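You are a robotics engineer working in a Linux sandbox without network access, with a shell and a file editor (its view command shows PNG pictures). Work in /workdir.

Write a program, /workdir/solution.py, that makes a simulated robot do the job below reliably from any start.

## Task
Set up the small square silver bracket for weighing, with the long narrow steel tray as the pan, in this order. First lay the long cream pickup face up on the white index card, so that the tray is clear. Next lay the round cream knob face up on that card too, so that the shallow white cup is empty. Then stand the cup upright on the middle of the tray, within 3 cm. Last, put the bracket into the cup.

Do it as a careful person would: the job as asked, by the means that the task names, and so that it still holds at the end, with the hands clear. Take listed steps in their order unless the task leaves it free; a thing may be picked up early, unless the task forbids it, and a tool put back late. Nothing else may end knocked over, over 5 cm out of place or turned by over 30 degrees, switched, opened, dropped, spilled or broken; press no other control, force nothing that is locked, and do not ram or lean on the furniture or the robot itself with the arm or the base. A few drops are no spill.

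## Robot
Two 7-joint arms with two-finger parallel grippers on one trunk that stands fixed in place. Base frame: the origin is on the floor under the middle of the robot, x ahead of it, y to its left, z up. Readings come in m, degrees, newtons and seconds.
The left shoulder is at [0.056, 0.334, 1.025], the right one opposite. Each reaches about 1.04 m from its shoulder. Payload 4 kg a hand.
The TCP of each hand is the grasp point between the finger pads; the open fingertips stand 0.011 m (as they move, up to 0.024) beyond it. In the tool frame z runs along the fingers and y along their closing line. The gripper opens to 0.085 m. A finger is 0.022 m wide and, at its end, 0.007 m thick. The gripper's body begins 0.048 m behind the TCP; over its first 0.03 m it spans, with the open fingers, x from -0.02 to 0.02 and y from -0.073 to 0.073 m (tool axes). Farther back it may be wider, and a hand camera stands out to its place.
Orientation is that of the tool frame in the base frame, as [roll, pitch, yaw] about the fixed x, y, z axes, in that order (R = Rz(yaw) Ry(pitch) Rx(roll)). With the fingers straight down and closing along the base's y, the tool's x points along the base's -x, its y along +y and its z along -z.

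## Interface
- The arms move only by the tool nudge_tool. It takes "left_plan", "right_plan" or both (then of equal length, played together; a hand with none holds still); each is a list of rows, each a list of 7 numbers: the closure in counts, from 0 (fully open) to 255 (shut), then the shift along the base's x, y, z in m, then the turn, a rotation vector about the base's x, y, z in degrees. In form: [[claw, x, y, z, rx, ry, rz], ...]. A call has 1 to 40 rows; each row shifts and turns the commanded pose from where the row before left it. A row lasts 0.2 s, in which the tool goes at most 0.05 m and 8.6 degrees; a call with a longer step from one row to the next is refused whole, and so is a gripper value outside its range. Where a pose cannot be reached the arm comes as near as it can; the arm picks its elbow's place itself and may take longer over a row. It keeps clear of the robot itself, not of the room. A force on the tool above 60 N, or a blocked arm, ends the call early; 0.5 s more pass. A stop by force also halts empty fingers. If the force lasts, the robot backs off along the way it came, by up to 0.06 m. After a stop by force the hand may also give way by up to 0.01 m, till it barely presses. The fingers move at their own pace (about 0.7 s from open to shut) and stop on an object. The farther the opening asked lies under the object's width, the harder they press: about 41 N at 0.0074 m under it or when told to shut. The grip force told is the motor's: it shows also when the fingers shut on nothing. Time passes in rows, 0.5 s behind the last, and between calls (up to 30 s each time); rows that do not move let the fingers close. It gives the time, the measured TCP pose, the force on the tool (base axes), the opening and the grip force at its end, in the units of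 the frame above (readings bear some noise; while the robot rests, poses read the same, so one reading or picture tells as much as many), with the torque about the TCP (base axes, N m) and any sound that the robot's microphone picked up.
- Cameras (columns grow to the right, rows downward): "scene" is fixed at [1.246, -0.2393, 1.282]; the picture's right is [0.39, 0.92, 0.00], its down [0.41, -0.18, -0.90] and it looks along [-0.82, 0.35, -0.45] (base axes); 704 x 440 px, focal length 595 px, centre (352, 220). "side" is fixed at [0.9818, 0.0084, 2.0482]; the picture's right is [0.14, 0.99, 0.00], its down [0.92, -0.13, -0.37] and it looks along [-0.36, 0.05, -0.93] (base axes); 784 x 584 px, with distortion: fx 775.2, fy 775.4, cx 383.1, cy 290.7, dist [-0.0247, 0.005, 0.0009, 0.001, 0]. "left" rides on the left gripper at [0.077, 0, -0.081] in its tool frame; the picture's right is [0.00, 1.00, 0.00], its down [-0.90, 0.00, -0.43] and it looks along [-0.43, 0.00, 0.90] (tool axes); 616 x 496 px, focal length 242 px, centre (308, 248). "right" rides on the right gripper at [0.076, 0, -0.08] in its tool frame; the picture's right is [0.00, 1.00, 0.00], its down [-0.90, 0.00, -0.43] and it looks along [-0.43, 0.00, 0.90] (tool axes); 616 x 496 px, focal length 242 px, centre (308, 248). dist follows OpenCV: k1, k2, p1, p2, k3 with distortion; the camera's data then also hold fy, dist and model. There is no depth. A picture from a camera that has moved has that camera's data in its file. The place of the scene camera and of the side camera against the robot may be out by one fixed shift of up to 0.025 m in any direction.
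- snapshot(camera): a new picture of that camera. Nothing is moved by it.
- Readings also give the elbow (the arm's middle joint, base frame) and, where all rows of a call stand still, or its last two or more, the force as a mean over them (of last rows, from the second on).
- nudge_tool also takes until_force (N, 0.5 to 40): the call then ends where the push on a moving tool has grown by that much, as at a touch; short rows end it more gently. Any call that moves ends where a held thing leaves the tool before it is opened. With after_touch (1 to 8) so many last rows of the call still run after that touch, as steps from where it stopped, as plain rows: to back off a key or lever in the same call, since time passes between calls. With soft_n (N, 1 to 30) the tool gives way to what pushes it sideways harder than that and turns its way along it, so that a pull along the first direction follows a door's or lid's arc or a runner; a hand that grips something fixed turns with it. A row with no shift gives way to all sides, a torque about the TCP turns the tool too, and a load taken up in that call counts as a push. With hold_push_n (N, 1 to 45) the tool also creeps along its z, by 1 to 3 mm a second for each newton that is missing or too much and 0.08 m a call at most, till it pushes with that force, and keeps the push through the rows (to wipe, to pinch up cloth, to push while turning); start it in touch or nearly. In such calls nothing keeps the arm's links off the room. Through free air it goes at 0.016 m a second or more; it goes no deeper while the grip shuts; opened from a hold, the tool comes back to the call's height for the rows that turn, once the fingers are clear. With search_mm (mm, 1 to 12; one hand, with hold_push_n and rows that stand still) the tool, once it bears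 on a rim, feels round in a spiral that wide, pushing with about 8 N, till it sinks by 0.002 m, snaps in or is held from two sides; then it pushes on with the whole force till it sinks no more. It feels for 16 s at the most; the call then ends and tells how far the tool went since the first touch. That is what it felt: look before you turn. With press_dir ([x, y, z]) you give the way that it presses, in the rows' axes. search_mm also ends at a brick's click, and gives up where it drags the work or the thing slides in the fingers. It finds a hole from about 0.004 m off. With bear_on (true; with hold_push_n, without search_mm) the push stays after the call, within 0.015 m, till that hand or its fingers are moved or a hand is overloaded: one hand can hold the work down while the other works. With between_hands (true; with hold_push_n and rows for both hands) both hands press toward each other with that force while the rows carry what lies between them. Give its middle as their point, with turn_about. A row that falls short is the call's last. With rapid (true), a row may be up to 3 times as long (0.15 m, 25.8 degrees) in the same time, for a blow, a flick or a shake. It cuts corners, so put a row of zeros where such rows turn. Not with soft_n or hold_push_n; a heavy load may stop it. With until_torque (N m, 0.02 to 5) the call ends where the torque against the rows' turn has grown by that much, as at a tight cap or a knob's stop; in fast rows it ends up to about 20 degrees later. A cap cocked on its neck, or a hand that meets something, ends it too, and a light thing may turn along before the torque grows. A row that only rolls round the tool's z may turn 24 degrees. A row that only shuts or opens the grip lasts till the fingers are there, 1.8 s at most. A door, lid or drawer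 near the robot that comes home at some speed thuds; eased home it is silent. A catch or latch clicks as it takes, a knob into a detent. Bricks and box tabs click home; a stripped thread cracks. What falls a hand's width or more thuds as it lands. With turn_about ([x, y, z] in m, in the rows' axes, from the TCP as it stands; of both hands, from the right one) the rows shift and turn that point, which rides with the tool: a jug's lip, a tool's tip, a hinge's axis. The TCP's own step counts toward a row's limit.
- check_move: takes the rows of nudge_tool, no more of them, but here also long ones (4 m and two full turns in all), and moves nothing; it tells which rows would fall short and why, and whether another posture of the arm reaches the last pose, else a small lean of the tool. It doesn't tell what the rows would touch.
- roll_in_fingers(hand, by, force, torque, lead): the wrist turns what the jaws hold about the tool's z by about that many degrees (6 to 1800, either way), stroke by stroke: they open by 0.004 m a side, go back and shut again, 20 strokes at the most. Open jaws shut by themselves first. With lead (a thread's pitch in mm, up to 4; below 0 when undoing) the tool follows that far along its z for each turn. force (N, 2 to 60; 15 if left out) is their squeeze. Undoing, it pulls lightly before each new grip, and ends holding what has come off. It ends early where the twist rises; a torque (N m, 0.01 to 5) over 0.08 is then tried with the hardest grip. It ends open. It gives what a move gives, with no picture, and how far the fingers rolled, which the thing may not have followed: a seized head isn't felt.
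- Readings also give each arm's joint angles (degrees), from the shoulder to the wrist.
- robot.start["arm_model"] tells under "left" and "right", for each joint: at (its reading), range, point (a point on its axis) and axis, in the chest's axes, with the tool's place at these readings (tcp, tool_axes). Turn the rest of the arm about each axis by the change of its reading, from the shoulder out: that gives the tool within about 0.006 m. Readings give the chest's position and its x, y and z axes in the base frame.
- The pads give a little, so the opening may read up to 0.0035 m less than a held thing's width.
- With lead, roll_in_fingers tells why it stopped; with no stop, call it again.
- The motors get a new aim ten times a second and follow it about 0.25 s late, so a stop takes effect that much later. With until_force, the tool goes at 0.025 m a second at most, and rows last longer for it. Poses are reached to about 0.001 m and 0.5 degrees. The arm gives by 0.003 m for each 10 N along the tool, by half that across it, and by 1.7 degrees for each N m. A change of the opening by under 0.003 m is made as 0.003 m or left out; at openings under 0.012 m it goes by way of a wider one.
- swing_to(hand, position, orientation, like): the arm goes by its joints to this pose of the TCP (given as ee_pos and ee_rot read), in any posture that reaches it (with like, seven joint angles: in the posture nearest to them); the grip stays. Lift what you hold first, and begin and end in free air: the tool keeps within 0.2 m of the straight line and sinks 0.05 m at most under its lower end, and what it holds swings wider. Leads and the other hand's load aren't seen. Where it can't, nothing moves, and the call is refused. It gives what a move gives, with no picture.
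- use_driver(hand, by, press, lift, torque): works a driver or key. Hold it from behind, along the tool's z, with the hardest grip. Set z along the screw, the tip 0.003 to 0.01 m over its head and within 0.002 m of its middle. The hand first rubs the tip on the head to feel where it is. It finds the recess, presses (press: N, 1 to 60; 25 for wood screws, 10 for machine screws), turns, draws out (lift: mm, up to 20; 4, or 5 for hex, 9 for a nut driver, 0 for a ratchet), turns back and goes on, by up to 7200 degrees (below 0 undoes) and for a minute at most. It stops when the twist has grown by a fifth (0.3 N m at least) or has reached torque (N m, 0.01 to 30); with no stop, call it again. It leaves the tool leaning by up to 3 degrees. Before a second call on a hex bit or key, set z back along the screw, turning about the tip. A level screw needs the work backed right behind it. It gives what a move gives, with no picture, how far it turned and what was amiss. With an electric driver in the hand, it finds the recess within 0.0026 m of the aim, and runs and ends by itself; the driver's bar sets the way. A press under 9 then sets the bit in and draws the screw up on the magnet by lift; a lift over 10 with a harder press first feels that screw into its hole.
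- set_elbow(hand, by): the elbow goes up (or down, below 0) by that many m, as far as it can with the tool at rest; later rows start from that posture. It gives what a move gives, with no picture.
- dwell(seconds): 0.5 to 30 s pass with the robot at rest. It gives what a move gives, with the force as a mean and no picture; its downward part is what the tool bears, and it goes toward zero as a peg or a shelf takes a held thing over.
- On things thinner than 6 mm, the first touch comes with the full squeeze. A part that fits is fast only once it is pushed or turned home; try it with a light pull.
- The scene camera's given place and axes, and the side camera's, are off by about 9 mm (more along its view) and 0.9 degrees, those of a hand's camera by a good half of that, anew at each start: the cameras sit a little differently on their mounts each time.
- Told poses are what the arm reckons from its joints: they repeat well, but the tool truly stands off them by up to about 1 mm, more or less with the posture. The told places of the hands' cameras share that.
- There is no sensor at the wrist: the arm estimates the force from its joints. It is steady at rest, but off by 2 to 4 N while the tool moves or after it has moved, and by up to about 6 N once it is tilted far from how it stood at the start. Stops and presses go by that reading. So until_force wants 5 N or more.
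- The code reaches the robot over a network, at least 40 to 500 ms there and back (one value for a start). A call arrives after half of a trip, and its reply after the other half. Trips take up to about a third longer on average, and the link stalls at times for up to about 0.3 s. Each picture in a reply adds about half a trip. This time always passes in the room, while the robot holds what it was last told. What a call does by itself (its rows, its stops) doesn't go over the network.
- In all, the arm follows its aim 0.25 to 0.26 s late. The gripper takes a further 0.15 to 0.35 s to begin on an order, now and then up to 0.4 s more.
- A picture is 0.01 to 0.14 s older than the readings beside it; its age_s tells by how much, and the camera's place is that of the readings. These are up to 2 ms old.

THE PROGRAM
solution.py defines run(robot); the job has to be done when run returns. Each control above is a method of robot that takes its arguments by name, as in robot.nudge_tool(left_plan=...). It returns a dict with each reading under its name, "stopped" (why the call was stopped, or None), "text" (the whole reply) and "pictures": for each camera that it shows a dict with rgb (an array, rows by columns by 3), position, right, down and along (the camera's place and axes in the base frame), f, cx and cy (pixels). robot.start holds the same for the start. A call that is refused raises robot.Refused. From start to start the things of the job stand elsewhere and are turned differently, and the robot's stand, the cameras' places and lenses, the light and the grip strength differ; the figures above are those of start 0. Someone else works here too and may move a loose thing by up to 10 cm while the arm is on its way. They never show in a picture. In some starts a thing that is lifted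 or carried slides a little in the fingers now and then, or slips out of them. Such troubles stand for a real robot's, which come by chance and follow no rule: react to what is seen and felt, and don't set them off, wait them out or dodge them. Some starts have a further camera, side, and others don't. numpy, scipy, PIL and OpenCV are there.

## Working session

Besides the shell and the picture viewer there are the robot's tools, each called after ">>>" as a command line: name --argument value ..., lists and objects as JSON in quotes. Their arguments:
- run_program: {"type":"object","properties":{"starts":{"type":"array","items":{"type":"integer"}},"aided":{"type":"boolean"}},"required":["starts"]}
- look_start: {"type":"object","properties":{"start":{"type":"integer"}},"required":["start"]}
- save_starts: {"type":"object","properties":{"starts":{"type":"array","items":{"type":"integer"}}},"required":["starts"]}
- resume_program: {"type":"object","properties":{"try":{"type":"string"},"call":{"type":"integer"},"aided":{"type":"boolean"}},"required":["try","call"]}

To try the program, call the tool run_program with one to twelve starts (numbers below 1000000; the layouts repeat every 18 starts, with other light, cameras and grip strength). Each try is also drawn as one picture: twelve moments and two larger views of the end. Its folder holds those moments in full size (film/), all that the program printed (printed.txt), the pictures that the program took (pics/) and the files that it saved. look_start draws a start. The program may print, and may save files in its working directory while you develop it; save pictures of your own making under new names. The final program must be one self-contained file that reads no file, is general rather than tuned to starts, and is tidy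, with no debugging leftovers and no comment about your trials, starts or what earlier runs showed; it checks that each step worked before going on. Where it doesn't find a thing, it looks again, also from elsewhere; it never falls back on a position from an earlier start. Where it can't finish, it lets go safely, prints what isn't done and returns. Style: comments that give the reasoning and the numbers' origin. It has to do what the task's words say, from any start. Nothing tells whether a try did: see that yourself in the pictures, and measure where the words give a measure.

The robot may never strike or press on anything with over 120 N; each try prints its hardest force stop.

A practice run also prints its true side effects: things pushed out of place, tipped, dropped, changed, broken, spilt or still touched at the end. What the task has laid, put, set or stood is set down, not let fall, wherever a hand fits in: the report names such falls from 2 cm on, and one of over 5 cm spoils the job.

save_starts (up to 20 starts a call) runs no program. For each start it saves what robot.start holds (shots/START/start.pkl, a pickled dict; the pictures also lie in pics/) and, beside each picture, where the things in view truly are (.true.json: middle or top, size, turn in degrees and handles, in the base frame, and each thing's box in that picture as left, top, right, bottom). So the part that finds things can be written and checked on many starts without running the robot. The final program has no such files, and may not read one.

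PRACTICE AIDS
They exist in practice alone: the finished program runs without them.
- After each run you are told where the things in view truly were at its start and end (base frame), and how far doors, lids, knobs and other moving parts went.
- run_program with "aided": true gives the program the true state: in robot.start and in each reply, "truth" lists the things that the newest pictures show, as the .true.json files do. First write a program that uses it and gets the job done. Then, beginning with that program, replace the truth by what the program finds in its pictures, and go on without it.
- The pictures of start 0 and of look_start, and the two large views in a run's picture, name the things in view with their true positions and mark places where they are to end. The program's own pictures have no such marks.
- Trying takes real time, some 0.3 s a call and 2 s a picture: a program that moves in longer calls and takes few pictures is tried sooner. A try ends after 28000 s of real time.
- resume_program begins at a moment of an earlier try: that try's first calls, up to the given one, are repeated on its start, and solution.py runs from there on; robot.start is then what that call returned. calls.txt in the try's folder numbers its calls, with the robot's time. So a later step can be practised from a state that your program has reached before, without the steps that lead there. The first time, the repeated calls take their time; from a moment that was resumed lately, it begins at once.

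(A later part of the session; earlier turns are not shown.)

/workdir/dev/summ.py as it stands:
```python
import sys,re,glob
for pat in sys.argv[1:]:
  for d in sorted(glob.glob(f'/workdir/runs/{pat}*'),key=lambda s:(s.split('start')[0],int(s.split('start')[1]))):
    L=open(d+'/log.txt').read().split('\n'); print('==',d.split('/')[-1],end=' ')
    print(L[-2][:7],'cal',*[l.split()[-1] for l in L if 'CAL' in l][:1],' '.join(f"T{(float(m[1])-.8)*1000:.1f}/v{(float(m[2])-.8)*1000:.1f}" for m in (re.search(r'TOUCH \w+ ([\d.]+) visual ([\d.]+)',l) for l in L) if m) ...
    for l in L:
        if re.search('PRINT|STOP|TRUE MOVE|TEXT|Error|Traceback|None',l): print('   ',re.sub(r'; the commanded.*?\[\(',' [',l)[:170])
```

```bash
cd /workdir && python3 dev/summ.py 020; du -sh runs; df -h /workdir | tail -1
```

```text
== 020_start6 [315.6  cal 1516 T0.3/v-0.9 T0.5/v-0.9 | pi:-1,0,0t0 kn:-1,0,0t2 cu:0,2,-9t5 br:0,0,0t1
    [100.9 c35]    TRUE MOVE cream spare pickup [0.649, 0.132, 0.811] 87.0 -> [0.646, 0.094, 0.811] 86.0 tilt 0
    [102.1 c37] PRINT Looking again: the pickup has been moved
    [133.3 c53]    STOP: stopped in row 14 (right hand): the held thing left the tool [[0.6555, -0.0435, 0.8599], [-0.3, 1.2, -1.0])]
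    [133.3 c53] PRINT Looking again: stopped in row 14 (right hand): the held thing left the tool; the commanded pose is now the measured one
    [315.6 c130] PRINT All four steps are done.
== 020_start12 [239.4  cal 1040 T0.4/v-0.2 T0.9/v-0.2 | pi:0,0,-1t1 kn:-2,1,-1t1 cu:1,2,-8t5 br:0,1,0t0
    [239.4 c98] PRINT All four steps are done.
== 020_start19 [321.9  cal 1582 T-0.1/v0.0 T0.9/v0.0 | pi:-2,0,-1t0 kn:-1,0,-1t0 cu:-1,3,-7t5 br:-2,0,0t1
    [125.5 c35]    TRUE MOVE cream spare pickup [0.656, 0.128, 0.811] 91.0 -> [0.646, 0.087, 0.811] 88.0 tilt 0
    [127.1 c37] PRINT Looking again: the pickup has been moved
    [288.9 c104]    find#33/1 bracket None
    [288.9 c104] PRINT Looking again: the bracket is not seen where it was
    [321.9 c111] PRINT All four steps are done.
== 020_start21 [246.5  cal 1672 T0.2/v-1.8 T0.1/v-1.8 | pi:-1,0,-3t1 kn:0,0,1t1 cu:0,-3,-7t5 br:0,1,1t0
    [246.5 c99] PRINT All four steps are done.
== 020_start22 [285.8  cal 1685 T0.2/v-0.7 T0.1/v-0.7 | pi:0,-1,0t0 kn:0,0,0t0 cu:0,-3,-7t5 br:0,-1,-1t0
    [285.8 c99] PRINT All four steps are done.
== 020_start2005 [259.0  cal 1741 T-0.3/v-2.3 T-0.3/v-2.3 | pi:-1,-1,-1t0 kn:1,-1,0t1 cu:0,-2,-5t4 br:0,1,1t0
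    [259.0 c99] PRINT All four steps are done.
== 020_start2011 [245.1  cal 1115 T0.0/v-0.5 T0.1/v-0.5 | pi:1,0,0t0 kn:0,1,0t1 cu:-2,-2,-8t5 br:-3,1,0t0
    [245.1 c98] PRINT All four steps are done.
== 020_start2037 [290.5  cal 1493 T0.8/v-0.5 T0.6/v-0.5 | pi:1,0,0t0 kn:-2,-2,0t0 cu:0,-3,-13t5 br:14,13,-32t162
    [176.8 c70]    STOP: stopped in row 23 (left hand): the held thing left the tool [[0.6365, 0.0259, 0.8615], [-1.6, 0.0, -0.1])]
    [176.8 c70] PRINT Looking again: stopped in row 23 (left hand): the held thing left the tool; the commanded pose is now the measured one
    [248.9 c106]    STOP: stopped in row 1 (right hand): the held thing left the tool [[0.5596, 0.0271, 0.8746], [-0.1, 1.5, 0.6])]
    [254.5 c110]    find#33/1 bracket None
    [254.5 c110] PRINT Looking again: the bracket is not seen where it was
    [261.1 c116]    find#37/4 bracket None
    [290.5 c120] PRINT All four steps are done.
== 020_start2047 [299.3  cal 1397 T0.6/v-0.5 T0.9/v-0.5 | pi:1,0,-5t3 kn:-1,0,-1t0 cu:-2,-2,-7t4 br:-1,0,-1t1
    [ 97.5 c35]    TRUE MOVE cream spare pickup [0.596, 0.119, 0.811] -81.0 -> [0.599, 0.176, 0.811] -82.0 tilt 0
    [ 98.7 c37] PRINT Looking again: the pickup has been moved
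    [164.1 c67]    STOP: stopped in row 32 (left hand): the held thing left the tool [[0.668, 0.0708, 0.8396], [-1.4, 0.4, 0.6])]
    [164.1 c67] PRINT Looking again: stopped in row 32 (left hand): the held thing left the tool; the commanded pose is now the measured one
    [299.3 c127] PRINT All four steps are done.
== 020_start2052 [275.2  cal 1545 T0.0/v-2.1 T-0.3/v-2.1 | pi:1,0,0t0 kn:-1,0,1t0 cu:-1,-2,-5t5 br:-1,0,-1t1
    [163.6 c62] PRINT(aside) bracket
    [275.2 c112] PRINT All four steps are done.
== 020_start2056 [285.3  cal 1728 T0.3/v-0.7 T0.0/v-0.7 | pi:-1,-1,0t0 kn:-1,0,0t0 cu:0,-2,-8t5 br:-2,0,0t1
    [ 82.9 c30]    TRUE MOVE jack bracket [0.65, -0.29, 0.802] -114.0 -> [0.616, -0.329, 0.802] -126.0 tilt 0
    [ 85.4 c31]    TRUE MOVE jack bracket [0.616, -0.329, 0.802] -126.0 -> [0.606, -0.339, 0.802] -128.0 tilt 0
    [201.9 c79] PRINT Looking again: the bracket has been moved
    [285.3 c108] PRINT All four steps are done.
== 020_start777778 [231.9  cal 1450 T0.4/v-1.4 T-0.1/v-1.4 | pi:-1,0,-3t0 kn:1,1,-3t18 cu:0,-2,-6t5 br:0,0,0t0
    [231.9 c98] PRINT All four steps are done.
2.5G	runs
/dev/vda        252G  4.6G   77G   6% /
```

```bash
cd /workdir && sed -n '/c37\]/,/c75\]/p' runs/020_start6/log.txt | cut -c1-200 | head -40; echo; sed -n '/c63\]/,$p' runs/020_start2037/log.txt | cut -c1-200 | head -70
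```

```text
[102.1 c37]    find#13/1  pickup [0.6461 0.0947] 87 b0.8044 sc0.58 seen0.66 | err [0.1 0.7] dz0.4 yaw1 tilt0
[102.1 c37] PRINT Looking again: the pickup has been moved
[110.2 c44]    find#17/4  card [ 0.655 -0.239] 90 b0.8004 sc0.76 seen1.00 | err [0. 1.] dz0.4 yaw0 tilt0
[110.2 c44]    find#17/4  tray [0.6555 0.0311] 90 b0.8004 sc0.65 seen1.00 | err [0.5 1.1] dz0.4 yaw-0 tilt0
[110.2 c44]    find#17/4  cup [0.6751 0.2815] 0 b0.8004 sc0.75 seen1.00 | err [0.1 1.5] dz0.4 yaw0 tilt0
[110.2 c44]    find#17/4  pickup [0.6456 0.0953] 86 b0.8044 sc0.69 seen1.00 | err [-0.4  1.3] dz0.4 yaw0 tilt0
[110.2 c44]    find#17/4  knob [0.675  0.2814] 0 b0.8044 sc0.72 seen1.00 | err [-0.   1.4] dz0.4 yaw0 tilt0
[110.2 c44]    find#17/4  bracket [ 0.7229 -0.2736] 116 b0.8004 sc0.80 seen1.00 | err [-0.1  1.4] dz0.4 yaw0 tilt0
[110.2 c44] PLAN True ('right', 'pickup', 'lean', 15, 'toe', 0.0092, 'yaw', 0, 'gap', 0.008, 'ahead', 0.0, 'h', 86, 90, array([ 0.669, -0.231]), 3.01)
[121.2 c47]    find#18/1  pickup [0.6459 0.0951] 86 b0.8044 sc0.71 seen0.92 | err [-0.1  1.1] dz0.4 yaw0 tilt0
[124.6 c50]    find#19/1  pickup [0.646  0.0946] 87 b0.8044 sc0.58 seen1.00 | err [0.  0.6] dz0.4 yaw1 tilt0
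[128.2 c51]    feel False above goal 0.3 [-0.7, 1.1, 0.3]
[130.0 c52]    grip 0.0176 28.5 [0.6463 0.0932 0.8395]
[130.0 c52]    route 22 x 0.646 0.669 0.669
[133.3 c53]    STOP: stopped in row 14 (right hand): the held thing left the tool; the commanded pose is now th [([0.6555, -0.0435, 0.8599], [-0.3, 1.2, -1.0])]
[133.3 c53] PRINT Looking again: stopped in row 14 (right hand): the held thing left the tool; the commanded pose is now the measured one
[144.1 c62]    find#23/4  card [ 0.655 -0.239] 90 b0.8004 sc0.77 seen1.00 | err [0. 1.] dz0.4 yaw-0 tilt0
[144.1 c62]    find#23/4  tray [0.6552 0.0311] 90 b0.8004 sc0.65 seen1.00 | err [0.2 1.1] dz0.4 yaw0 tilt0
[144.1 c62]    find#23/4  cup [0.6749 0.2813] 0 b0.8004 sc0.74 seen1.00 | err [-0.1  1.3] dz0.4 yaw0 tilt0
[144.1 c62]    find#23/4  pickup [ 0.6527 -0.0001] 87 b0.8044 sc0.65 seen1.00 | err [-0.3  1.9] dz0.4 yaw0 tilt0
[144.1 c62]    find#23/4  knob [0.6748 0.2812] 0 b0.8044 sc0.71 seen0.99 | err [-0.2  1.2] dz0.4 yaw0 tilt0
[144.1 c62]    find#23/4  bracket [ 0.7228 -0.2736] 117 b0.8004 sc0.80 seen1.00 | err [-0.2  1.4] dz0.4 yaw1 tilt0
[144.1 c62] PLAN True ('right', 'pickup', 'lean', 20, 'toe', 0.004, 'yaw', 0, 'gap', 0.008, 'ahead', 0.0, 'h', 87, 90, array([ 0.669, -0.231]), 2.17)
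[159.6 c65]    find#24/1  pickup [ 0.6529 -0.0008] 87 b0.8044 sc0.76 seen1.00 | err [-0.1  1.2] dz0.4 yaw-0 tilt0
[163.6 c68]    find#25/1  pickup [ 0.6532 -0.001 ] 87 b0.8044 sc0.78 seen1.00 | err [0.2 1. ] dz0.4 yaw-0 tilt0
[168.1 c69]    feel False above goal 0.3 [0.3, 1.1, -0.3]
[170.3 c70]    grip 0.0176 28.9 [ 0.6536 -0.0053  0.8346]
[170.3 c70]    route 16 x 0.654 0.669 0.669
[174.8 c71]    grip 0.0176 28.4 [ 0.6697 -0.2355  0.8425]
[174.8 c72]    INHAND pickup [-0.9 -0.3 -0.4] tilt 0 yaw -1
[174.8 c72]    find#26/1  card [ 0.6553 -0.239 ] 90 b0.8004 sc0.88 seen0.47 | err [0.3 1. ] dz0.4 yaw-0 tilt0
[177.8 c73]    feel False above goal 2.4 [-0.9, 0.4, 2.0]
[183.8 c77]    find#27/1  pickup [ 0.6705 -0.2307] 89 b0.8004 sc0.72 seen0.99 | err [0.5 0.3] dz0.4 yaw0 tilt0
[183.8 c77] PLAN True ('left', 'knob', 'lean', 20, 'toe', 0.003, 'yaw', 0.0, 'gap', 0.008, 'ahead', 0, 'h', -5, -28, array([ 0.6375, -0.2029]), 2.25)
[190.0 c80]    find#28/1  knob [0.6754 0.281 ] 0 b0.8044 sc0.87 seen1.00 | err [0.4 1. ] dz0.4 yaw0 tilt0
[193.4 c83]    find#29/1  knob [0.6754 0.2813] 0 b0.8044 sc0.84 seen1.00 | err [0.4 1.3] dz0.4 yaw0 tilt0
[199.4 c84]    feel False above goal -1.4 [3.3, -1.1, 0.9]
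[201.5 c85]    grip 0.0236 25.3 [0.6687 0.2811 0.832 ]
[201.5 c85]    route 38 x 0.669 0.789 0.632
[211.6 c87]    grip 0.0232 22.8 [ 0.632  -0.2009  0.8525]
```

```bash
cd /workdir && grep -n "" runs/020_start2047/log.txt | sed -n '/c6[0-9]\]/,$p' | cut -c1-200 | head -40; cat runs/020_start2037/printed.txt | head; ls runs/020_start2037
```

```text
42:[147.4 c61]    find#22/1  knob [0.6253 0.3808] 0 b0.8048 sc0.82 seen0.95 | err [0.3 0.8] dz0.8 yaw0 tilt0
43:[150.1 c64]    find#23/1  knob [0.6252 0.381 ] 0 b0.8048 sc0.82 seen0.95 | err [0.2 1. ] dz0.8 yaw0 tilt0
44:[155.6 c65]    feel False above goal 1.1 [-1.1, 0.0, 3.7]
45:[157.4 c66]    grip 0.0235 18.1 [0.623  0.3818 0.8331]
46:[157.4 c66]    route 39 x 0.623 0.743 0.62
47:[164.1 c67]    STOP: stopped in row 32 (left hand): the held thing left the tool; the commanded pose is now the [([0.668, 0.0708, 0.8396], [-1.4, 0.4, 0.6])]
48:[164.1 c67] PRINT Looking again: stopped in row 32 (left hand): the held thing left the tool; the commanded pose is now the measured one
49:[174.9 c76]    find#27/4  card [ 0.6043 -0.1394] 90 b0.8008 sc0.67 seen1.00 | err [-0.7  0.6] dz0.8 yaw0 tilt0
50:[174.9 c76]    find#27/4  tray [0.6048 0.1306] 90 b0.8008 sc0.66 seen1.00 | err [-0.2  0.6] dz0.8 yaw-0 tilt0
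51:[174.9 c76]    find#27/4  cup [0.6249 0.3807] 0 b0.8008 sc0.64 seen1.00 | err [-0.1  0.7] dz0.8 yaw0 tilt0
52:[174.9 c76]    find#27/4  pickup [ 0.5889 -0.148 ] 89 b0.8008 sc0.36 seen0.83 | err [-1.1  1. ] dz0.8 yaw-1 tilt0
53:[174.9 c76]    find#27/4  knob [0.6652 0.1154] 0 b0.8008 sc0.76 seen1.00 | err [-0.8  0.4] dz0.8 yaw0 tilt0
54:[174.9 c76]    find#27/4  bracket [0.7677 0.1405] 25 b0.8008 sc0.81 seen1.00 | err [-0.3  0.5] dz0.8 yaw-0 tilt0
55:[174.9 c76] PLAN True ('left', 'knob', 'lean', 10, 'toe', 0.003, 'yaw', 0.0, 'gap', 0.008, 'ahead', 0, 'h', -5, -10, array([ 0.6223, -0.1274]), 0.62)
56:[190.9 c79]    find#28/1  knob [0.6661 0.1157] 0 b0.8008 sc0.88 seen1.00 | err [0.1 0.7] dz0.8 yaw0 tilt0
57:[193.7 c82]    find#29/1  knob [0.6661 0.116 ] 0 b0.8008 sc0.89 seen1.00 | err [0.1 1. ] dz0.8 yaw0 tilt0
58:[197.4 c83]    feel False above goal 0.3 [-1.7, -0.9, 3.0]
59:[199.2 c84]    grip 0.0227 17.3 [0.6639 0.1168 0.8293]
60:[199.2 c84]    route 21 x 0.664 0.734 0.619
61:[204.2 c85]    grip 0.0227 17.5 [ 0.6202 -0.1258  0.8519]
62:[204.2 c86]    INHAND knob [-1.2  0.1 -0.8] tilt 0 yaw 
63:[204.2 c86]    find#30/1  card [ 0.6053 -0.1394] 90 b0.8008 sc0.87 seen0.57 | err [0.3 0.6] dz0.8 yaw0 tilt0
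64:[208.8 c87]    feel True above goal 2.7 [-2.4, -0.7, 3.7]
65:[214.4 c91]    find#31/1  knob [ 0.6223 -0.1257] -10 b0.8008 sc0.79 seen0.93 | err [0.3 1.3] dz0.8 yaw0 tilt0
66:[214.4 c91] PLAN True ('left', 'cup', 'lean', 0, 'toe', 0.011, 'yaw', 0.0, 'gap', 0.008, 'ahead', 0.0, 'h', 5, 0, array([0.6048, 0.1306]), 0.02)
67:[218.0 c93]    find#32/1  cup [0.6252 0.3813] 0 b0.8008 sc0.69 seen0.88 | err [0.2 1.3] dz0.8 yaw0 tilt0
68:[220.7 c96]    find#33/1  cup [0.6254 0.3813] 0 b0.8008 sc0.65 seen0.74 | err [0.4 1.3] dz0.8 yaw0 tilt0
69:[225.7 c97]    feel False above goal -0.9 [-1.3, 0.1, 3.0]
70:[227.3 c98]    grip 0.0053 27.7 [0.6293 0.3382 0.8371]
71:[227.3 c98]    route 27 x 0.629 0.749 0.605
72:[233.6 c99]    grip 0.0048 27.2 [0.6037 0.0854 0.8622]
73:[233.6 c100]    INHAND cup [-1.6 -2.4 -7.4] tilt 4 yaw 
74:[233.6 c100]    find#34/1  tray [0.606  0.1322] 90 b0.8008 sc0.68 seen0.50 | err [1.  2.2] dz0.8 yaw-0 tilt0
75:[238.2 c101]    feel True above goal 4.7 [-0.8, -0.3, 2.1]
76:[243.9 c105]    find#35/1  cup [0.6029 0.1281] 0 b0.8128 sc0.67 seen0.96 | err [-0.1  1.1] dz0.8 yaw0 tilt0
77:[243.9 c105] PLAN True ('left', 'bracket', 'lean', 15, 'toe', 0.0008, 'yaw', 0, 'gap', 0.008, 'ahead', 0, 'h', 25, -21, array([0.6029, 0.1281]), 0.88)
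78:[245.9 c107]    find#36/1  bracket [0.768 0.141] 25 b0.8008 sc0.87 seen1.00 | err [-0.  1.] dz0.8 yaw-0 tilt0
79:[248.8 c110]    find#37/1  bracket [0.768  0.1408] 26 b0.8008 sc0.90 seen0.99 | err [-0.   0.8] dz0.8 yaw1 tilt0
80:[252.7 c111]    feel True above goal 9.0 [-1.8, -0.7, 5.1]
81:[255.7 c113]    grip 0.0207 18.3 [0.7705 0.1432 0.8267]
cal.pkl
calls.txt
film
film.png
finds.pkl
log.txt
pics
printed.txt
shots.pkl
solution.py
```

```bash
cd /workdir && awk -F'[c\\]]' '{split($0,a,"c"); print}' runs/020_start2037/log.txt | tail -52 | cut -c1-190
```

```text
[138.5 c54]    route 38 x 0.574 0.694 0.535
[148.3 c56]    grip 0.0235 18.9 [ 0.5336 -0.2042  0.8511]
[148.3 c57]    INHAND knob [-2.1 -1.6  0. ] tilt 0 yaw 
[148.3 c57]    find#18/1  card [ 0.5574 -0.2405] 90 b0.8007 sc0.89 seen0.78 | err [ 2.4 -0.5] dz0.7 yaw-0 tilt0
[152.7 c58]    feel False above goal 2.0 [0.0, 1.2, 4.8]
[158.1 c62]    find#19/1  knob [ 0.5375 -0.2058] 0 b0.8007 sc0.78 seen0.93 | err [ 2.5 -0.8] dz0.7 yaw0 tilt0
[158.1 c62] PLAN True ('left', 'cup', 'lean', 0, 'toe', 0.011, 'yaw', 0.0, 'gap', 0.008, 'ahead', 0.0, 'h', -6, 0, array([0.5566, 0.0295]), 0.04)
[161.5 c64]    find#20/1  cup [0.5771 0.28  ] 0 b0.8007 sc0.70 seen0.96 | err [2.1 0. ] dz0.7 yaw0 tilt0
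[164.9 c67]    find#21/1  cup [0.5766 0.28  ] 0 b0.8007 sc0.68 seen0.64 | err [ 1.6 -0. ] dz0.7 yaw0 tilt0
[169.9 c68]    feel False above goal -0.9 [-0.4, 0.4, 2.8]
[171.7 c69]    grip 0.0051 21.5 [0.5721 0.2364 0.837 ]
[171.7 c69]    route 27 x 0.572 0.692 0.557
[176.8 c70]    STOP: stopped in row 23 (left hand): the held thing left the tool; the commanded pose is now the [([0.6365, 0.0259, 0.8615], [-1.6, 0.0, -0.1])]
[176.8 c70] PRINT Looking again: stopped in row 23 (left hand): the held thing left the tool; the commanded pose is now the measured one
[186.3 c79]    find#25/4  card [ 0.5564 -0.241 ] 90 b0.8007 sc0.69 seen1.00 | err [ 1.4 -1. ] dz0.7 yaw-0 tilt0
[186.3 c79]    find#25/4  tray [0.557  0.0296] 90 b0.8007 sc0.60 seen0.98 | err [ 2.  -0.4] dz0.7 yaw-0 tilt0
[186.3 c79]    find#25/4  cup [0.6559 0.1249] 0 b0.8007 sc0.58 seen0.99 | err [ 1.9 -0.1] dz0.7 yaw0 tilt0
[186.3 c79]    find#25/4  pickup [ 0.5718 -0.234 ] 89 b0.8007 sc0.47 seen0.95 | err [ 1.8 -1. ] dz0.7 yaw-1 tilt0
[186.3 c79]    find#25/4  knob [ 0.5363 -0.2061] 0 b0.8007 sc0.60 seen0.98 | err [ 1.3 -1.1] dz0.7 yaw0 tilt0
[186.3 c79]    find#25/4  bracket [ 0.6782 -0.1508] 79 b0.8007 sc0.78 seen1.00 | err [ 2.2 -0.8] dz0.7 yaw-0 tilt0
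[186.3 c79] PLAN True ('left', 'cup', 'lean', 0, 'toe', 0.011, 'yaw', 0.0, 'gap', 0.008, 'ahead', 0.0, 'h', -19, 0, array([0.557 , 0.0296]), 0.04)
[202.5 c82]    find#26/1  cup [0.6563 0.1244] 0 b0.8007 sc0.76 seen0.90 | err [ 2.3 -0.6] dz0.7 yaw0 tilt0
[205.4 c85]    find#27/1  cup [0.656  0.1248] 0 b0.8007 sc0.69 seen0.69 | err [ 2.  -0.2] dz0.7 yaw0 tilt0
[210.5 c86]    feel False above goal -0.9 [-0.9, -0.7, 0.6]
[212.3 c87]    grip 0.0057 21.6 [0.6434 0.0838 0.8374]
[212.3 c87]    route 17 x 0.643 0.713 0.557
[216.7 c88]    grip 0.0051 22.3 [ 0.5553 -0.0148  0.8605]
[216.7 c89]    INHAND cup [ -0.5  -3.2 -12.7] tilt 5 yaw 
[216.7 c89]    find#28/1  tray [0.558  0.0301] 90 b0.8007 sc0.70 seen0.54 | err [3.  0.1] dz0.7 yaw-0 tilt0
[221.1 c90]    feel True above goal 7.7 [-2.0, 0.2, 1.8]
[227.0 c94]    find#29/1  cup [0.5583 0.0252] 0 b0.8127 sc0.65 seen0.93 | err [2.3 0.2] dz0.7 yaw0 tilt0
[227.0 c94] PLAN True ('right', 'bracket', 'lean', 15, 'toe', 0.0008, 'yaw', 0, 'gap', 0.008, 'ahead', 0, 'h', 79, 36, array([0.5583, 0.0252]), 0.98)
[233.8 c97]    find#30/1  bracket [ 0.677  -0.1507] 79 b0.8007 sc0.86 seen1.00 | err [ 1.  -0.7] dz0.7 yaw0 tilt0
[236.8 c100]    find#31/1  bracket [ 0.6769 -0.1503] 78 b0.8007 sc0.90 seen1.00 | err [ 0.9 -0.3] dz0.7 yaw-1 tilt0
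[240.9 c101]    feel True above goal 9.4 [0.6, 0.7, 0.5]
[243.8 c103]    grip 0.0208 18.8 [ 0.6782 -0.1481  0.8277]
[243.8 c103]    route 17 x 0.678 0.678 0.56
[248.1 c104]    grip 0.02 18.3 [0.5592 0.027  0.8758]
[248.1 c105]    INHAND bracket [ 13.9  12.7 -32.3] tilt 162 yaw -30
[248.1 c105]    find#32/1  cup [0.5572 0.0249] 0 b0.8127 sc0.68 seen0.50 | err [ 1.2 -0.1] dz0.7 yaw0 tilt0
[248.9 c106]    STOP: stopped in row 1 (right hand): the held thing left the tool; the commanded pose is now the [([0.5596, 0.0271, 0.8746], [-0.1, 1.5, 0.6])]
[248.9 c106]    feel True above goal 31.2 [-0.1, 1.5, 0.6]
[254.5 c110]    find#33/1 bracket None
[254.5 c110] PRINT Looking again: the bracket is not seen where it was
[261.1 c116]    find#37/4  card [ 0.5569 -0.2415] 90 b0.8007 sc0.67 seen1.00 | err [ 1.9 -1.5] dz0.7 yaw-0 tilt0
[261.1 c116]    find#37/4  tray [0.5572 0.0296] 90 b0.8007 sc0.55 seen0.86 | err [ 2.2 -0.4] dz0.7 yaw-0 tilt0
[261.1 c116]    find#37/4  cup [0.5576 0.025 ] 0 b0.8127 sc0.61 seen1.00 | err [1.6 0. ] dz0.7 yaw0 tilt0
[261.1 c116]    find#37/4  pickup [ 0.5716 -0.2338] 89 b0.8007 sc0.45 seen0.93 | err [ 1.6 -0.8] dz0.7 yaw-1 tilt0
[261.1 c116]    find#37/4  knob [ 0.5366 -0.2063] 0 b0.8007 sc0.60 seen0.96 | err [ 1.6 -1.3] dz0.7 yaw0 tilt0
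[261.1 c116]    find#37/4 bracket None
[285.9 c119]    find#38/1  bracket [0.5637 0.0481] 10 b0.8167 sc0.63 seen1.00 | err [2.7 0.1] dz0.7 yaw4 tilt180
[290.5 c120] PRINT All four steps are done.
```

View /workdir/runs/020_start2037/film.png

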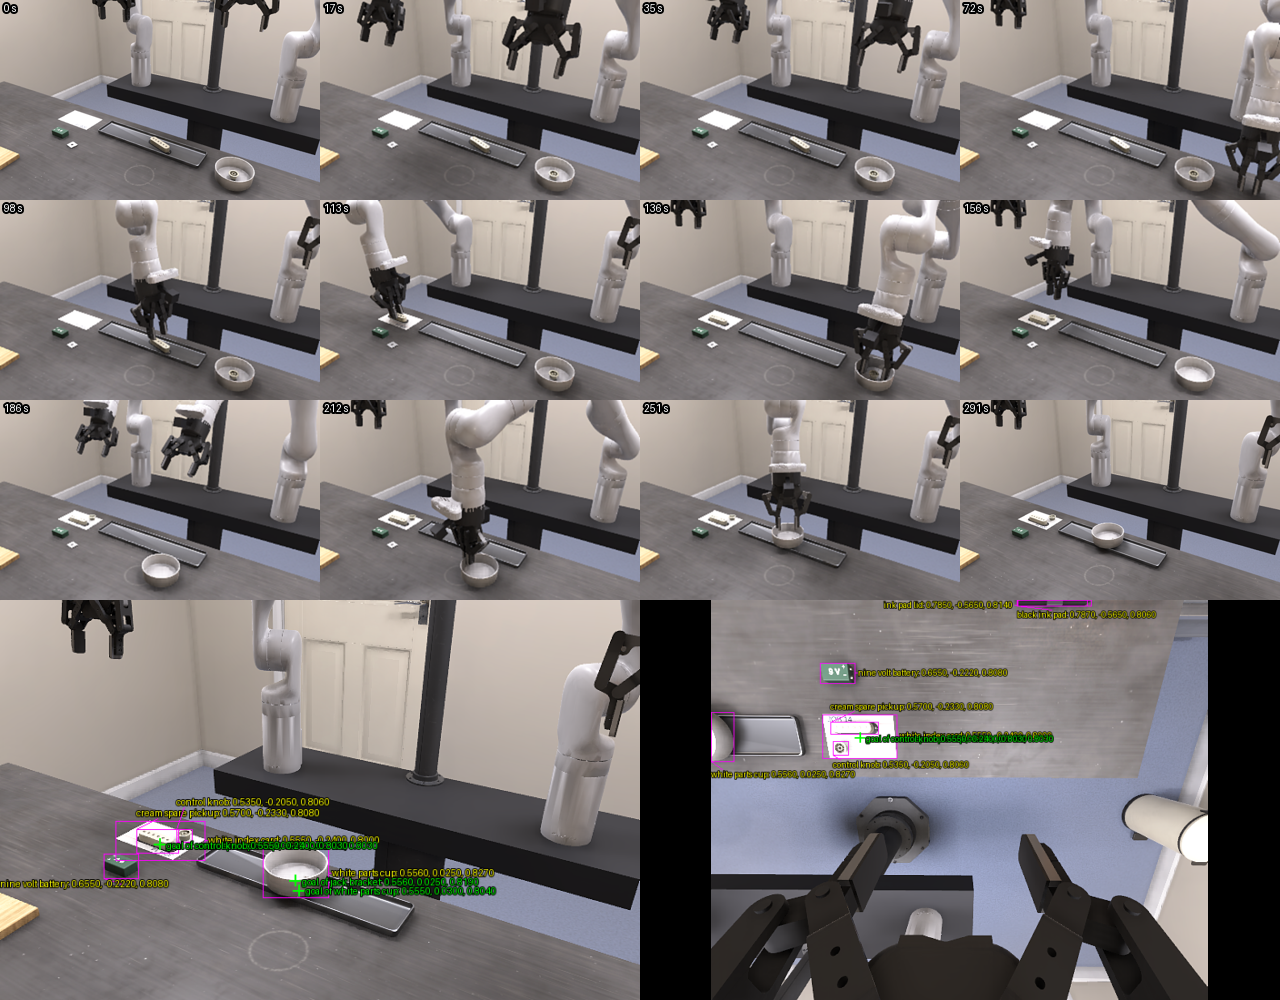

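```bash
cd /workdir; grep -n "left the tool" runs/013_start6/log.txt runs/013_start21/log.txt | cut -c1-200; for s in 6 21; do grep -n "left the tool" -B1 -A5 runs/013_start$s/calls.txt | cut -c1-150 | head -12; done; head -3 runs/013_start6/calls.txt | cut -c1-200
```

```text
runs/013_start6/log.txt:76:[271.3 c123]    STOP: stopped in row 16 (right hand): the held thing left the tool; the commanded pose is now th [([0.6725, -0.0444, 0.8742], [-1.3, -0.2, 0.4])]
runs/013_start6/log.txt:77:[271.3 c123] PRINT put the bracket into the cup: stopped in row 16 (right hand): the held thing left the tool; the commanded pose is now the measured one
runs/013_start21/log.txt:52:[189.5 c83]    STOP: stopped in row 13 (right hand): the held thing left the tool; the commanded pose is now th [([0.5682, 0.0057, 0.8741], [-1.8, 0.0, -1.7])]
runs/013_start21/log.txt:53:[189.5 c83] PRINT put the bracket into the cup: stopped in row 13 (right hand): the held thing left the tool; the commanded pose is now the measured one
1 9.2 s swing_to
2 17.9 s swing_to
3 18.8 s nudge_tool
```

```bash
cd /workdir && sed -n '76,90p' runs/013_start6/log.txt | cut -c1-170; sed -n '122,136p' runs/013_start6/calls.txt; sed -n '52,62p' runs/013_start21/log.txt | cut -c1-170; sed -n '83,94p' runs/013_start21/calls.txt
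```

```text
[271.3 c123]    STOP: stopped in row 16 (right hand): the held thing left the tool; the commanded pose is now th [([0.6725, -0.0444, 0.8742], [-1.3, -0.2, 0.4])]
[271.3 c123] PRINT put the bracket into the cup: stopped in row 16 (right hand): the held thing left the tool; the commanded pose is now the measured one
[283.1 c132]    find#41/4  card [ 0.6551 -0.2389] 90 b0.8004 sc0.78 seen1.00 | err [0.1 1.1] dz0.4 yaw0 tilt0
[283.1 c132]    find#41/4  tray [0.6552 0.0316] 90 b0.8004 sc0.79 seen0.86 | err [0.2 1.6] dz0.4 yaw-0 tilt0
[283.1 c132]    find#41/4  cup [0.6527 0.0291] 0 b0.8124 sc0.68 seen1.00 | err [-0.3  1.1] dz0.4 yaw0 tilt0
[283.1 c132]    find#41/4  pickup [ 0.67 -0.23] 90 b0.8004 sc0.65 seen1.00 | err [-0.  1.] dz0.4 yaw-0 tilt0
[283.1 c132]    find#41/4  knob [ 0.6359 -0.2013] 0 b0.8004 sc0.62 seen1.00 | err [-0.1  0.7] dz0.4 yaw0 tilt0
[283.1 c132]    find#41/4 bracket None
[298.7 c135]    find#42/1 bracket None
[300.7 c137]    find#43/1  bracket [ 0.6711 -0.0237] 85 b0.8044 sc0.77 seen1.00 | err [1.1 1.3] dz0.4 yaw-0 tilt180
[300.7 c137] PLAN True ('left', 'bracket', 'lean', 15, 'toe', 0.0011, 'yaw', -20, 'gap', 0.012, 'ahead', 0, 'h', -75, -27, array([0.6527, 0.0291]), 4.08)
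[310.4 c140]    find#44/1  bracket [ 0.6705 -0.0233] 85 b0.8044 sc0.75 seen1.00 | err [0.5 1.7] dz0.4 yaw0 tilt180
[313.2 c143]    find#45/1  bracket [ 0.6704 -0.0234] 85 b0.8044 sc0.80 seen1.00 | err [0.4 1.6] dz0.4 yaw-0 tilt180
[321.8 c144]    feel False above goal 4.1 [0.0, 0.5, 4.0]
[323.6 c145]    TRUE MOVE white parts cup [0.653, 0.028, 0.827] -124.0 -> [0.645, 0.029, 0.827] -125.0 tilt 0
122 267.5 s nudge_tool
123 271.3 s nudge_tool
124 273.2 s nudge_tool
125 275.2 s nudge_tool
126 277.2 s nudge_tool
127 280.6 s nudge_tool
128 280.7 s snapshot
129 280.9 s snapshot
130 283.1 s nudge_tool
131 283.2 s snapshot
132 283.4 s snapshot
133 295.6 s nudge_tool
134 298.7 s nudge_tool
135 298.8 s snapshot
136 300.7 s nudge_tool
[189.5 c83]    STOP: stopped in row 13 (right hand): the held thing left the tool; the commanded pose is now th [([0.5682, 0.0057, 0.8741], [-1.8, 0.0, -1.7])]
[189.5 c83] PRINT put the bracket into the cup: stopped in row 13 (right hand): the held thing left the tool; the commanded pose is now the measured one
[201.3 c92]    find#29/4  card [ 0.5535 -0.24  ] 90 b0.8002 sc0.79 seen1.00 | err [-1.5  0. ] dz0.2 yaw0 tilt0
[201.3 c92]    find#29/4  tray [0.554  0.0308] 90 b0.8002 sc0.72 seen0.86 | err [-1.   0.8] dz0.2 yaw0 tilt0
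[201.3 c92]    find#29/4  cup [0.5518 0.0278] 0 b0.8122 sc0.73 seen1.00 | err [-1.2  0.8] dz0.2 yaw0 tilt0
[201.3 c92]    find#29/4  pickup [ 0.567  -0.2315] 90 b0.8002 sc0.54 seen1.00 | err [-1.   0.5] dz0.2 yaw-0 tilt0
[201.3 c92]    find#29/4  knob [ 0.5351 -0.2035] 0 b0.8002 sc0.65 seen1.00 | err [-0.9  0.5] dz0.2 yaw0 tilt0
[201.3 c92]    find#29/4 bracket None
[212.3 c95]    find#30/1  bracket [ 0.5732 -0.0187] 24 b0.8042 sc0.64 seen1.00 | err [-0.8  1.3] dz0.2 yaw6 tilt163
[212.3 c95] PLAN True ('left', 'bracket', 'lean', 5, 'toe', 0.0011, 'yaw', 90, 'gap', 0.008, 'ahead', -0.007, 'h', -66, -32, array([0.5518, 0.0278]), 2.59)
[215.1 c97]    find#31/1  bracket [ 0.5727 -0.0182] 17 b0.8042 sc0.72 seen1.00 | err [-1.3  1.8] dz0.2 yaw-1 tilt163
83 189.5 s nudge_tool
84 191.0 s nudge_tool
85 193.1 s nudge_tool
86 195.1 s nudge_tool
87 198.5 s nudge_tool
88 198.7 s snapshot
89 198.9 s snapshot
90 201.3 s nudge_tool
91 201.4 s snapshot
92 201.7 s snapshot
93 210.4 s nudge_tool
94 212.3 s nudge_tool
```

>>> resume_program --try "013_start6" --call 127 --aided true

```text
start 6: the program ran to its end; ended at 436 s after 64 calls; force stops 0; side effects: none; picture: runs/021_start6/film.png
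truly, at the start (base frame, m): cream spare pickup middle [0.649, 0.132, 0.811], turned 87.0 degrees; white index card middle [0.655, -0.24, 0.8], turned -90.0 degrees; control knob middle [0.675, 0.28, 0.81], turned -90.0 degrees; white parts cup middle [0.675, 0.28, 0.815], turned -90.0 degrees; steel iron tray top [0.655, 0.03, 0.804], turned -90.0 degrees; jack bracket middle [0.723, -0.275, 0.802], turned 116.0 degrees; steel iron tray middle [0.655, 0.03, 0.806], turned -90.0 degrees; nine volt battery middle [0.755, -0.222, 0.808], turned -90.0 degrees
truly, at the end (base frame, m): cream spare pickup middle [0.67, -0.231, 0.808], turned 90.0 degrees; white index card middle [0.655, -0.24, 0.8], turned -90.0 degrees; control knob middle [0.636, -0.202, 0.806], turned -96.0 degrees; white parts cup middle [0.653, 0.028, 0.827], turned -124.0 degrees; steel iron tray top [0.655, 0.03, 0.804], turned -90.0 degrees; jack bracket middle [0.652, 0.031, 0.818], turned 63.0 degrees; nine volt battery middle [0.755, -0.222, 0.808], turned -90.0 degrees
truly, parts that move: third tuning peg turns from 0 (shut) to 360 (open) degrees: 0 at the start, 0 to 0 on the way, 0 at the end; second tuning peg turns from 0 (shut) to 360 (open) degrees: 0 at the start, 0 to 0 on the way, 0 at the end; second string post turns from 0 (shut) to 360 (open) degrees: 0 at the start, 0 to 0 on the way, 0 at the end; first tuning peg turns from 0 (shut) to 360 (open) degrees: 0 at the start, 0 to 0 on the way, 0 at the end; third string post turns from 0 (shut) to 360 (open) degrees: 0 at the start, 0 to 0 on the way, 0 at the end; sixth string post turns from 0 (shut) to 360 (open) degrees: -0 at the start, -0 to -0 on the way, -0 at the end; fifth string post turns from 0 (shut)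 to 360 (open) degrees: -0 at the start, -0 to -0 on the way, -0 at the end; fourth string post turns from 0 (shut) to 360 (open) degrees: -0 at the start, -0 to -0 on the way, -0 at the end
```

>>> resume_program --try "013_start21" --call 87 --aided true

```text
start 21: the program ran to its end; ended at 610 s after 228 calls; force stops 0; side effects: none; picture: runs/022_start21/film.png
truly, at the start (base frame, m): cream spare pickup middle [0.558, 0.066, 0.811], turned -108.0 degrees; white index card middle [0.555, -0.24, 0.8], turned -90.0 degrees; control knob middle [0.575, 0.28, 0.81], turned -90.0 degrees; white parts cup middle [0.575, 0.28, 0.815], turned -90.0 degrees; steel iron tray top [0.555, 0.03, 0.804], turned -90.0 degrees; jack bracket middle [0.676, -0.15, 0.802], turned 79.0 degrees; steel iron tray middle [0.555, 0.03, 0.806], turned -90.0 degrees; nine volt battery middle [0.655, -0.222, 0.808], turned -90.0 degrees
truly, at the end (base frame, m): cream spare pickup middle [0.568, -0.232, 0.808], turned -90.0 degrees; white index card middle [0.555, -0.24, 0.8], turned -90.0 degrees; control knob middle [0.536, -0.204, 0.806], turned -102.0 degrees; white parts cup middle [0.697, 0.096, 0.815], turned -116.0 degrees; steel iron tray top [0.537, 0.029, 0.804], turned -94.0 degrees; jack bracket middle [0.554, -0.014, 0.816], turned -9.0 degrees; nine volt battery middle [0.655, -0.222, 0.808], turned -90.0 degrees; rubber stamp middle [0.8, -0.46, 0.839], turned -90.0 degrees; ink pad lid middle [0.785, -0.565, 0.814], turned to -0.0 degrees (shut 0.0, open 115.0); black ink pad middle [0.787, -0.565, 0.806], turned -90.0 degrees; first tuning peg middle [0.849, 0.385, 0.833], turned to 0.0 degrees (shut 0.0, open 360.0);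 second tuning peg middle [0.849, 0.351, 0.833], turned to 0.0 degrees (shut 0.0, open 360.0)
truly, parts that move: third tuning peg turns from 0 (shut) to 360 (open) degrees: 0 at the start, 0 to 0 on the way, 0 at the end; third string post turns from 0 (shut) to 360 (open) degrees: 0 at the start, 0 to 0 on the way, 0 at the end; second tuning peg turns from 0 (shut) to 360 (open) degrees: 0 at the start, 0 to 0 on the way, 0 at the end; second string post turns from 0 (shut) to 360 (open) degrees: 0 at the start, 0 to 0 on the way, 0 at the end; first tuning peg turns from 0 (shut) to 360 (open) degrees: 0 at the start, 0 to 0 on the way, 0 at the end; first string post turns from 0 (shut) to 360 (open) degrees: 0 at the start, 0 to 0 on the way, 0 at the end; sixth string post turns from 0 (shut) to 360 (open) degrees: -0 at the start, -0 to -0 on the way, -0 at the end; ink pad lid turns from 0 (shut) to 115 (open) degrees: -0 at the start, -0 to -0 on the way, -0 at the end
```

```bash
cd /workdir && python3 dev/summ.py 021 022; grep -v "find#.*/\(4\|12\|18\) " runs/022_start21/log.txt | cut -c1-180 | head -70; cat runs/022_start21/printed.txt
```

```text
== 021_start6 [435.6  cal 1630 T0.2/v-0.8 T0.4/v-0.8 | br:-2,0,1t180
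    [301.3 c22]    find#11/12 bracket None
    [350.1 c31]    find#11/12 bracket None
    [417.8 c60]    find#23/4 bracket None
    [435.6 c64] PRINT All four steps are done.
== 022_start21 [610.4  cal 1707 T0.1/v-1.4 T0.2/v-1.4 | 
    [223.4 c22]    find#11/12 bracket None
    [269.2 c31]    find#11/12 bracket None
    [285.9 c38]    find#15/4 bracket None
    [302.8 c41]    find#16/1 bracket None
    [305.3 c43] PRINT(aside) cup
    [331.8 c56] PRINT(aside) bracket
    [345.5 c64]    TRUE MOVE steel iron tray [0.555, 0.03, 0.806] -90.0 -> [0.549, 0.029, 0.806] -92.0 tilt 0
    [345.5 c64] PRINT Looking again: the bracket is not squarely between the fingers
    [356.4 c73] PRINT(aside) bracket
    [379.1 c82]    TRUE MOVE steel iron tray [0.548, 0.029, 0.806] -92.0 -> [0.544, 0.028, 0.806] -93.0 tilt 0
    [379.1 c82] PRINT Looking again: the bracket is not squarely between the fingers
    [390.9 c91] PRINT(aside) bracket
    [412.6 c100]    TRUE MOVE steel iron tray [0.544, 0.028, 0.806] -93.0 -> [0.541, 0.028, 0.806] -93.0 tilt 0
    [412.6 c100] PRINT Looking again: the bracket is not squarely between the fingers
    [425.0 c109] PRINT(aside) bracket
    [448.0 c118]    TRUE MOVE steel iron tray [0.54, 0.028, 0.806] -93.0 -> [0.537, 0.029, 0.806] -94.0 tilt 0
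    [448.0 c118]    STOP: stopped in row 2 (right hand): the held thing left the tool [[0.5616, -0.0157, 0.8322], [0.8, -0.1, 1.5])]
    [448.0 c118] PRINT Looking again: the bracket is not squarely between the fingers
    [458.8 c127]    find#44/4 bracket None
    [468.8 c130]    find#45/1 bracket None
    [471.3 c132]    find#46/1 bracket None
    [474.5 c134]    find#47/1 bracket None
    [483.0 c137]    find#48/1 bracket None
    [486.4 c139]    find#49/1 bracket None
    [489.7 c141]    find#50/1 bracket None
    [492.8 c143]    find#51/1 bracket None
    [495.4 c145]    find#52/1 bracket None
    [498.6 c147]    find#53/1 bracket None
    [528.0 c174]    find#71/18 bracket None
    [528.0 c174] PRINT(aside) bracket
    [528.0 c174] PRINT Looking again: the bracket has not been found
    [534.9 c180]    find#75/4 bracket None
    [545.0 c183]    find#76/1 bracket None
    [547.5 c185]    find#77/1 bracket None
    [551.4 c187]    find#78/1 bracket None
    [559.9 c190]    find#79/1 bracket None
    [562.7 c192]    find#80/1 bracket None
    [566.7 c194]    find#81/1 bracket None
    [569.6 c196]    find#82/1 bracket None
    [572.2 c198]    find#83/1 bracket None
    [575.5 c200]    find#84/1 bracket None
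    [605.0 c227]    find#102/18 bracket None
    [610.4 c228] PRINT Not done: stand the cup on the middle of the tray; put the bracket into the cup
[223.4 c22] CAL 0.7986 1707
[258.9 c26]    feel True above goal 11.5 [-1.0, -0.1, 2.2]
[258.9 c26] TOUCH left 0.8001 visual 0.7986 [0.5205 0.3382 0.8259]
[269.2 c31]    feel True above goal 11.6 [1.3, 0.3, 0.7]
[269.2 c31] TOUCH right 0.8002 visual 0.7986 [ 0.5209 -0.3501  0.826 ]
[269.2 c31] CAL 0.8002 1473
[302.8 c41]    find#16/1 bracket None
[305.3 c43]    find#17/1  bracket [ 0.5723 -0.0197] 21 b0.8042 sc0.68 seen1.00 | err [-1.7  0.3] dz0.2 yaw3 tilt163
[305.3 c43] PRINT(aside) cup
[308.0 c45]    find#18/1  cup [0.5524 0.0273] 0 b0.8122 sc0.77 seen1.00 | err [-0.6  0.3] dz0.2 yaw0 tilt0
[311.0 c48]    find#19/1  cup [0.5526 0.0274] 0 b0.8122 sc0.71 seen0.72 | err [-0.4  0.4] dz0.2 yaw0 tilt0
[316.2 c49]    feel False above goal 1.1 [-0.5, -0.1, 1.3]
[318.1 c50]    grip 0.0049 27.9 [ 0.5299 -0.0105  0.8501]
[318.1 c50]    route 12 x 0.53 0.674 0.674
[322.3 c51]    grip 0.0043 28.3 [0.6725 0.0628 0.8481]
[325.2 c52]    feel False above goal 4.4 [0.3, -1.1, 5.7]
[331.8 c56]    find#20/1  cup [0.6964 0.0968] 0 b0.8002 sc0.82 seen0.99 | err [-0.6  0.8] dz0.2 yaw0 tilt0
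[331.8 c56] PRINT(aside) bracket
[334.4 c58]    find#21/1  bracket [ 0.5725 -0.019 ] 22 b0.8042 sc0.57 seen0.93 | err [-1.5  1. ] dz0.2 yaw5 tilt163
[337.8 c61]    find#22/1  bracket [ 0.5725 -0.0184] 21 b0.8042 sc0.68 seen1.00 | err [-1.5  1.6] dz0.2 yaw4 tilt163
[343.0 c62]    feel True above goal 8.9 [-0.6, -0.7, 1.7]
[345.5 c64]    TRUE MOVE steel iron tray [0.555, 0.03, 0.806] -90.0 -> [0.549, 0.029, 0.806] -92.0 tilt 0
[345.5 c64]    grip 0.0167 0.8 [ 0.5764 -0.028   0.8305]
[345.5 c64] PRINT Looking again: the bracket is not squarely between the fingers
[356.4 c73] PRINT(aside) bracket
[367.9 c76]    find#27/1  bracket [ 0.5706 -0.0149] 19 b0.8042 sc0.62 seen0.92 | err [-1.4  0.1] dz0.2 yaw2 tilt159
[371.3 c79]    find#28/1  bracket [ 0.5699 -0.0144] 22 b0.8042 sc0.66 seen1.00 | err [-2.1  0.6] dz0.2 yaw5 tilt159
[376.4 c80]    feel True above goal 9.5 [-0.1, -1.8, 0.7]
[379.1 c82]    TRUE MOVE steel iron tray [0.548, 0.029, 0.806] -92.0 -> [0.544, 0.028, 0.806] -93.0 tilt 0
[379.1 c82]    grip 0.0173 0.5 [ 0.5715 -0.0168  0.8307]
[379.1 c82] PRINT Looking again: the bracket is not squarely between the fingers
[390.9 c91] PRINT(aside) bracket
[400.8 c94]    find#33/1  bracket [ 0.5637 -0.0135] 178 b0.8042 sc0.68 seen1.00 | err [-2.3  1.5] dz0.2 yaw-0 tilt157
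[404.2 c97]    find#34/1  bracket [ 0.5645 -0.013 ] -2 b0.8042 sc0.73 seen1.00 | err [-1.5  2. ] dz0.2 yaw0 tilt157
[409.4 c98]    feel True above goal 8.3 [-1.5, 0.6, -0.2]
[412.6 c100]    TRUE MOVE steel iron tray [0.544, 0.028, 0.806] -93.0 -> [0.541, 0.028, 0.806] -93.0 tilt 0
[412.6 c100]    grip 0.0144 4.5 [ 0.5659 -0.0135  0.8342]
[412.6 c100] PRINT Looking again: the bracket is not squarely between the fingers
[425.0 c109] PRINT(aside) bracket
[436.3 c112]    find#39/1  bracket [ 0.561  -0.0149] 176 b0.8042 sc0.55 seen0.94 | err [-1.   0.1] dz0.2 yaw-2 tilt156
[440.2 c115]    find#40/1  bracket [ 0.5615 -0.0159] 175 b0.8042 sc0.62 seen1.00 | err [-0.5 -0.9] dz0.2 yaw-3 tilt156
[445.2 c116]    feel True above goal 8.4 [0.3, -0.3, 1.0]
[448.0 c118]    TRUE MOVE steel iron tray [0.54, 0.028, 0.806] -93.0 -> [0.537, 0.029, 0.806] -94.0 tilt 0
[448.0 c118]    STOP: stopped in row 2 (right hand): the held thing left the tool; the commanded pose is now the [([0.5616, -0.0157, 0.8322], [0.8, -0.1, 1.5])]
[448.0 c118]    grip 0.0144 0.4 [ 0.5616 -0.0157  0.8322]
[448.0 c118] PRINT Looking again: the bracket is not squarely between the fingers
[468.8 c130]    find#45/1 bracket None
[471.3 c132]    find#46/1 bracket None
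[474.5 c134]    find#47/1 bracket None
[483.0 c137]    find#48/1 bracket None
[486.4 c139]    find#49/1 bracket None
[489.7 c141]    find#50/1 bracket None
[492.8 c143]    find#51/1 bracket None
[495.4 c145]    find#52/1 bracket None
[498.6 c147]    find#53/1 bracket None
[528.0 c174] PRINT(aside) bracket
[528.0 c174] PRINT Looking again: the bracket has not been found
[545.0 c183]    find#76/1 bracket None
[547.5 c185]    find#77/1 bracket None
[551.4 c187]    find#78/1 bracket None
[559.9 c190]    find#79/1 bracket None
[562.7 c192]    find#80/1 bracket None
[566.7 c194]    find#81/1 bracket None
[569.6 c196]    find#82/1 bracket None
[572.2 c198]    find#83/1 bracket None
[575.5 c200]    find#84/1 bracket None
[610.4 c228] PRINT Not done: stand the cup on the middle of the tray; put the bracket into the cup
```

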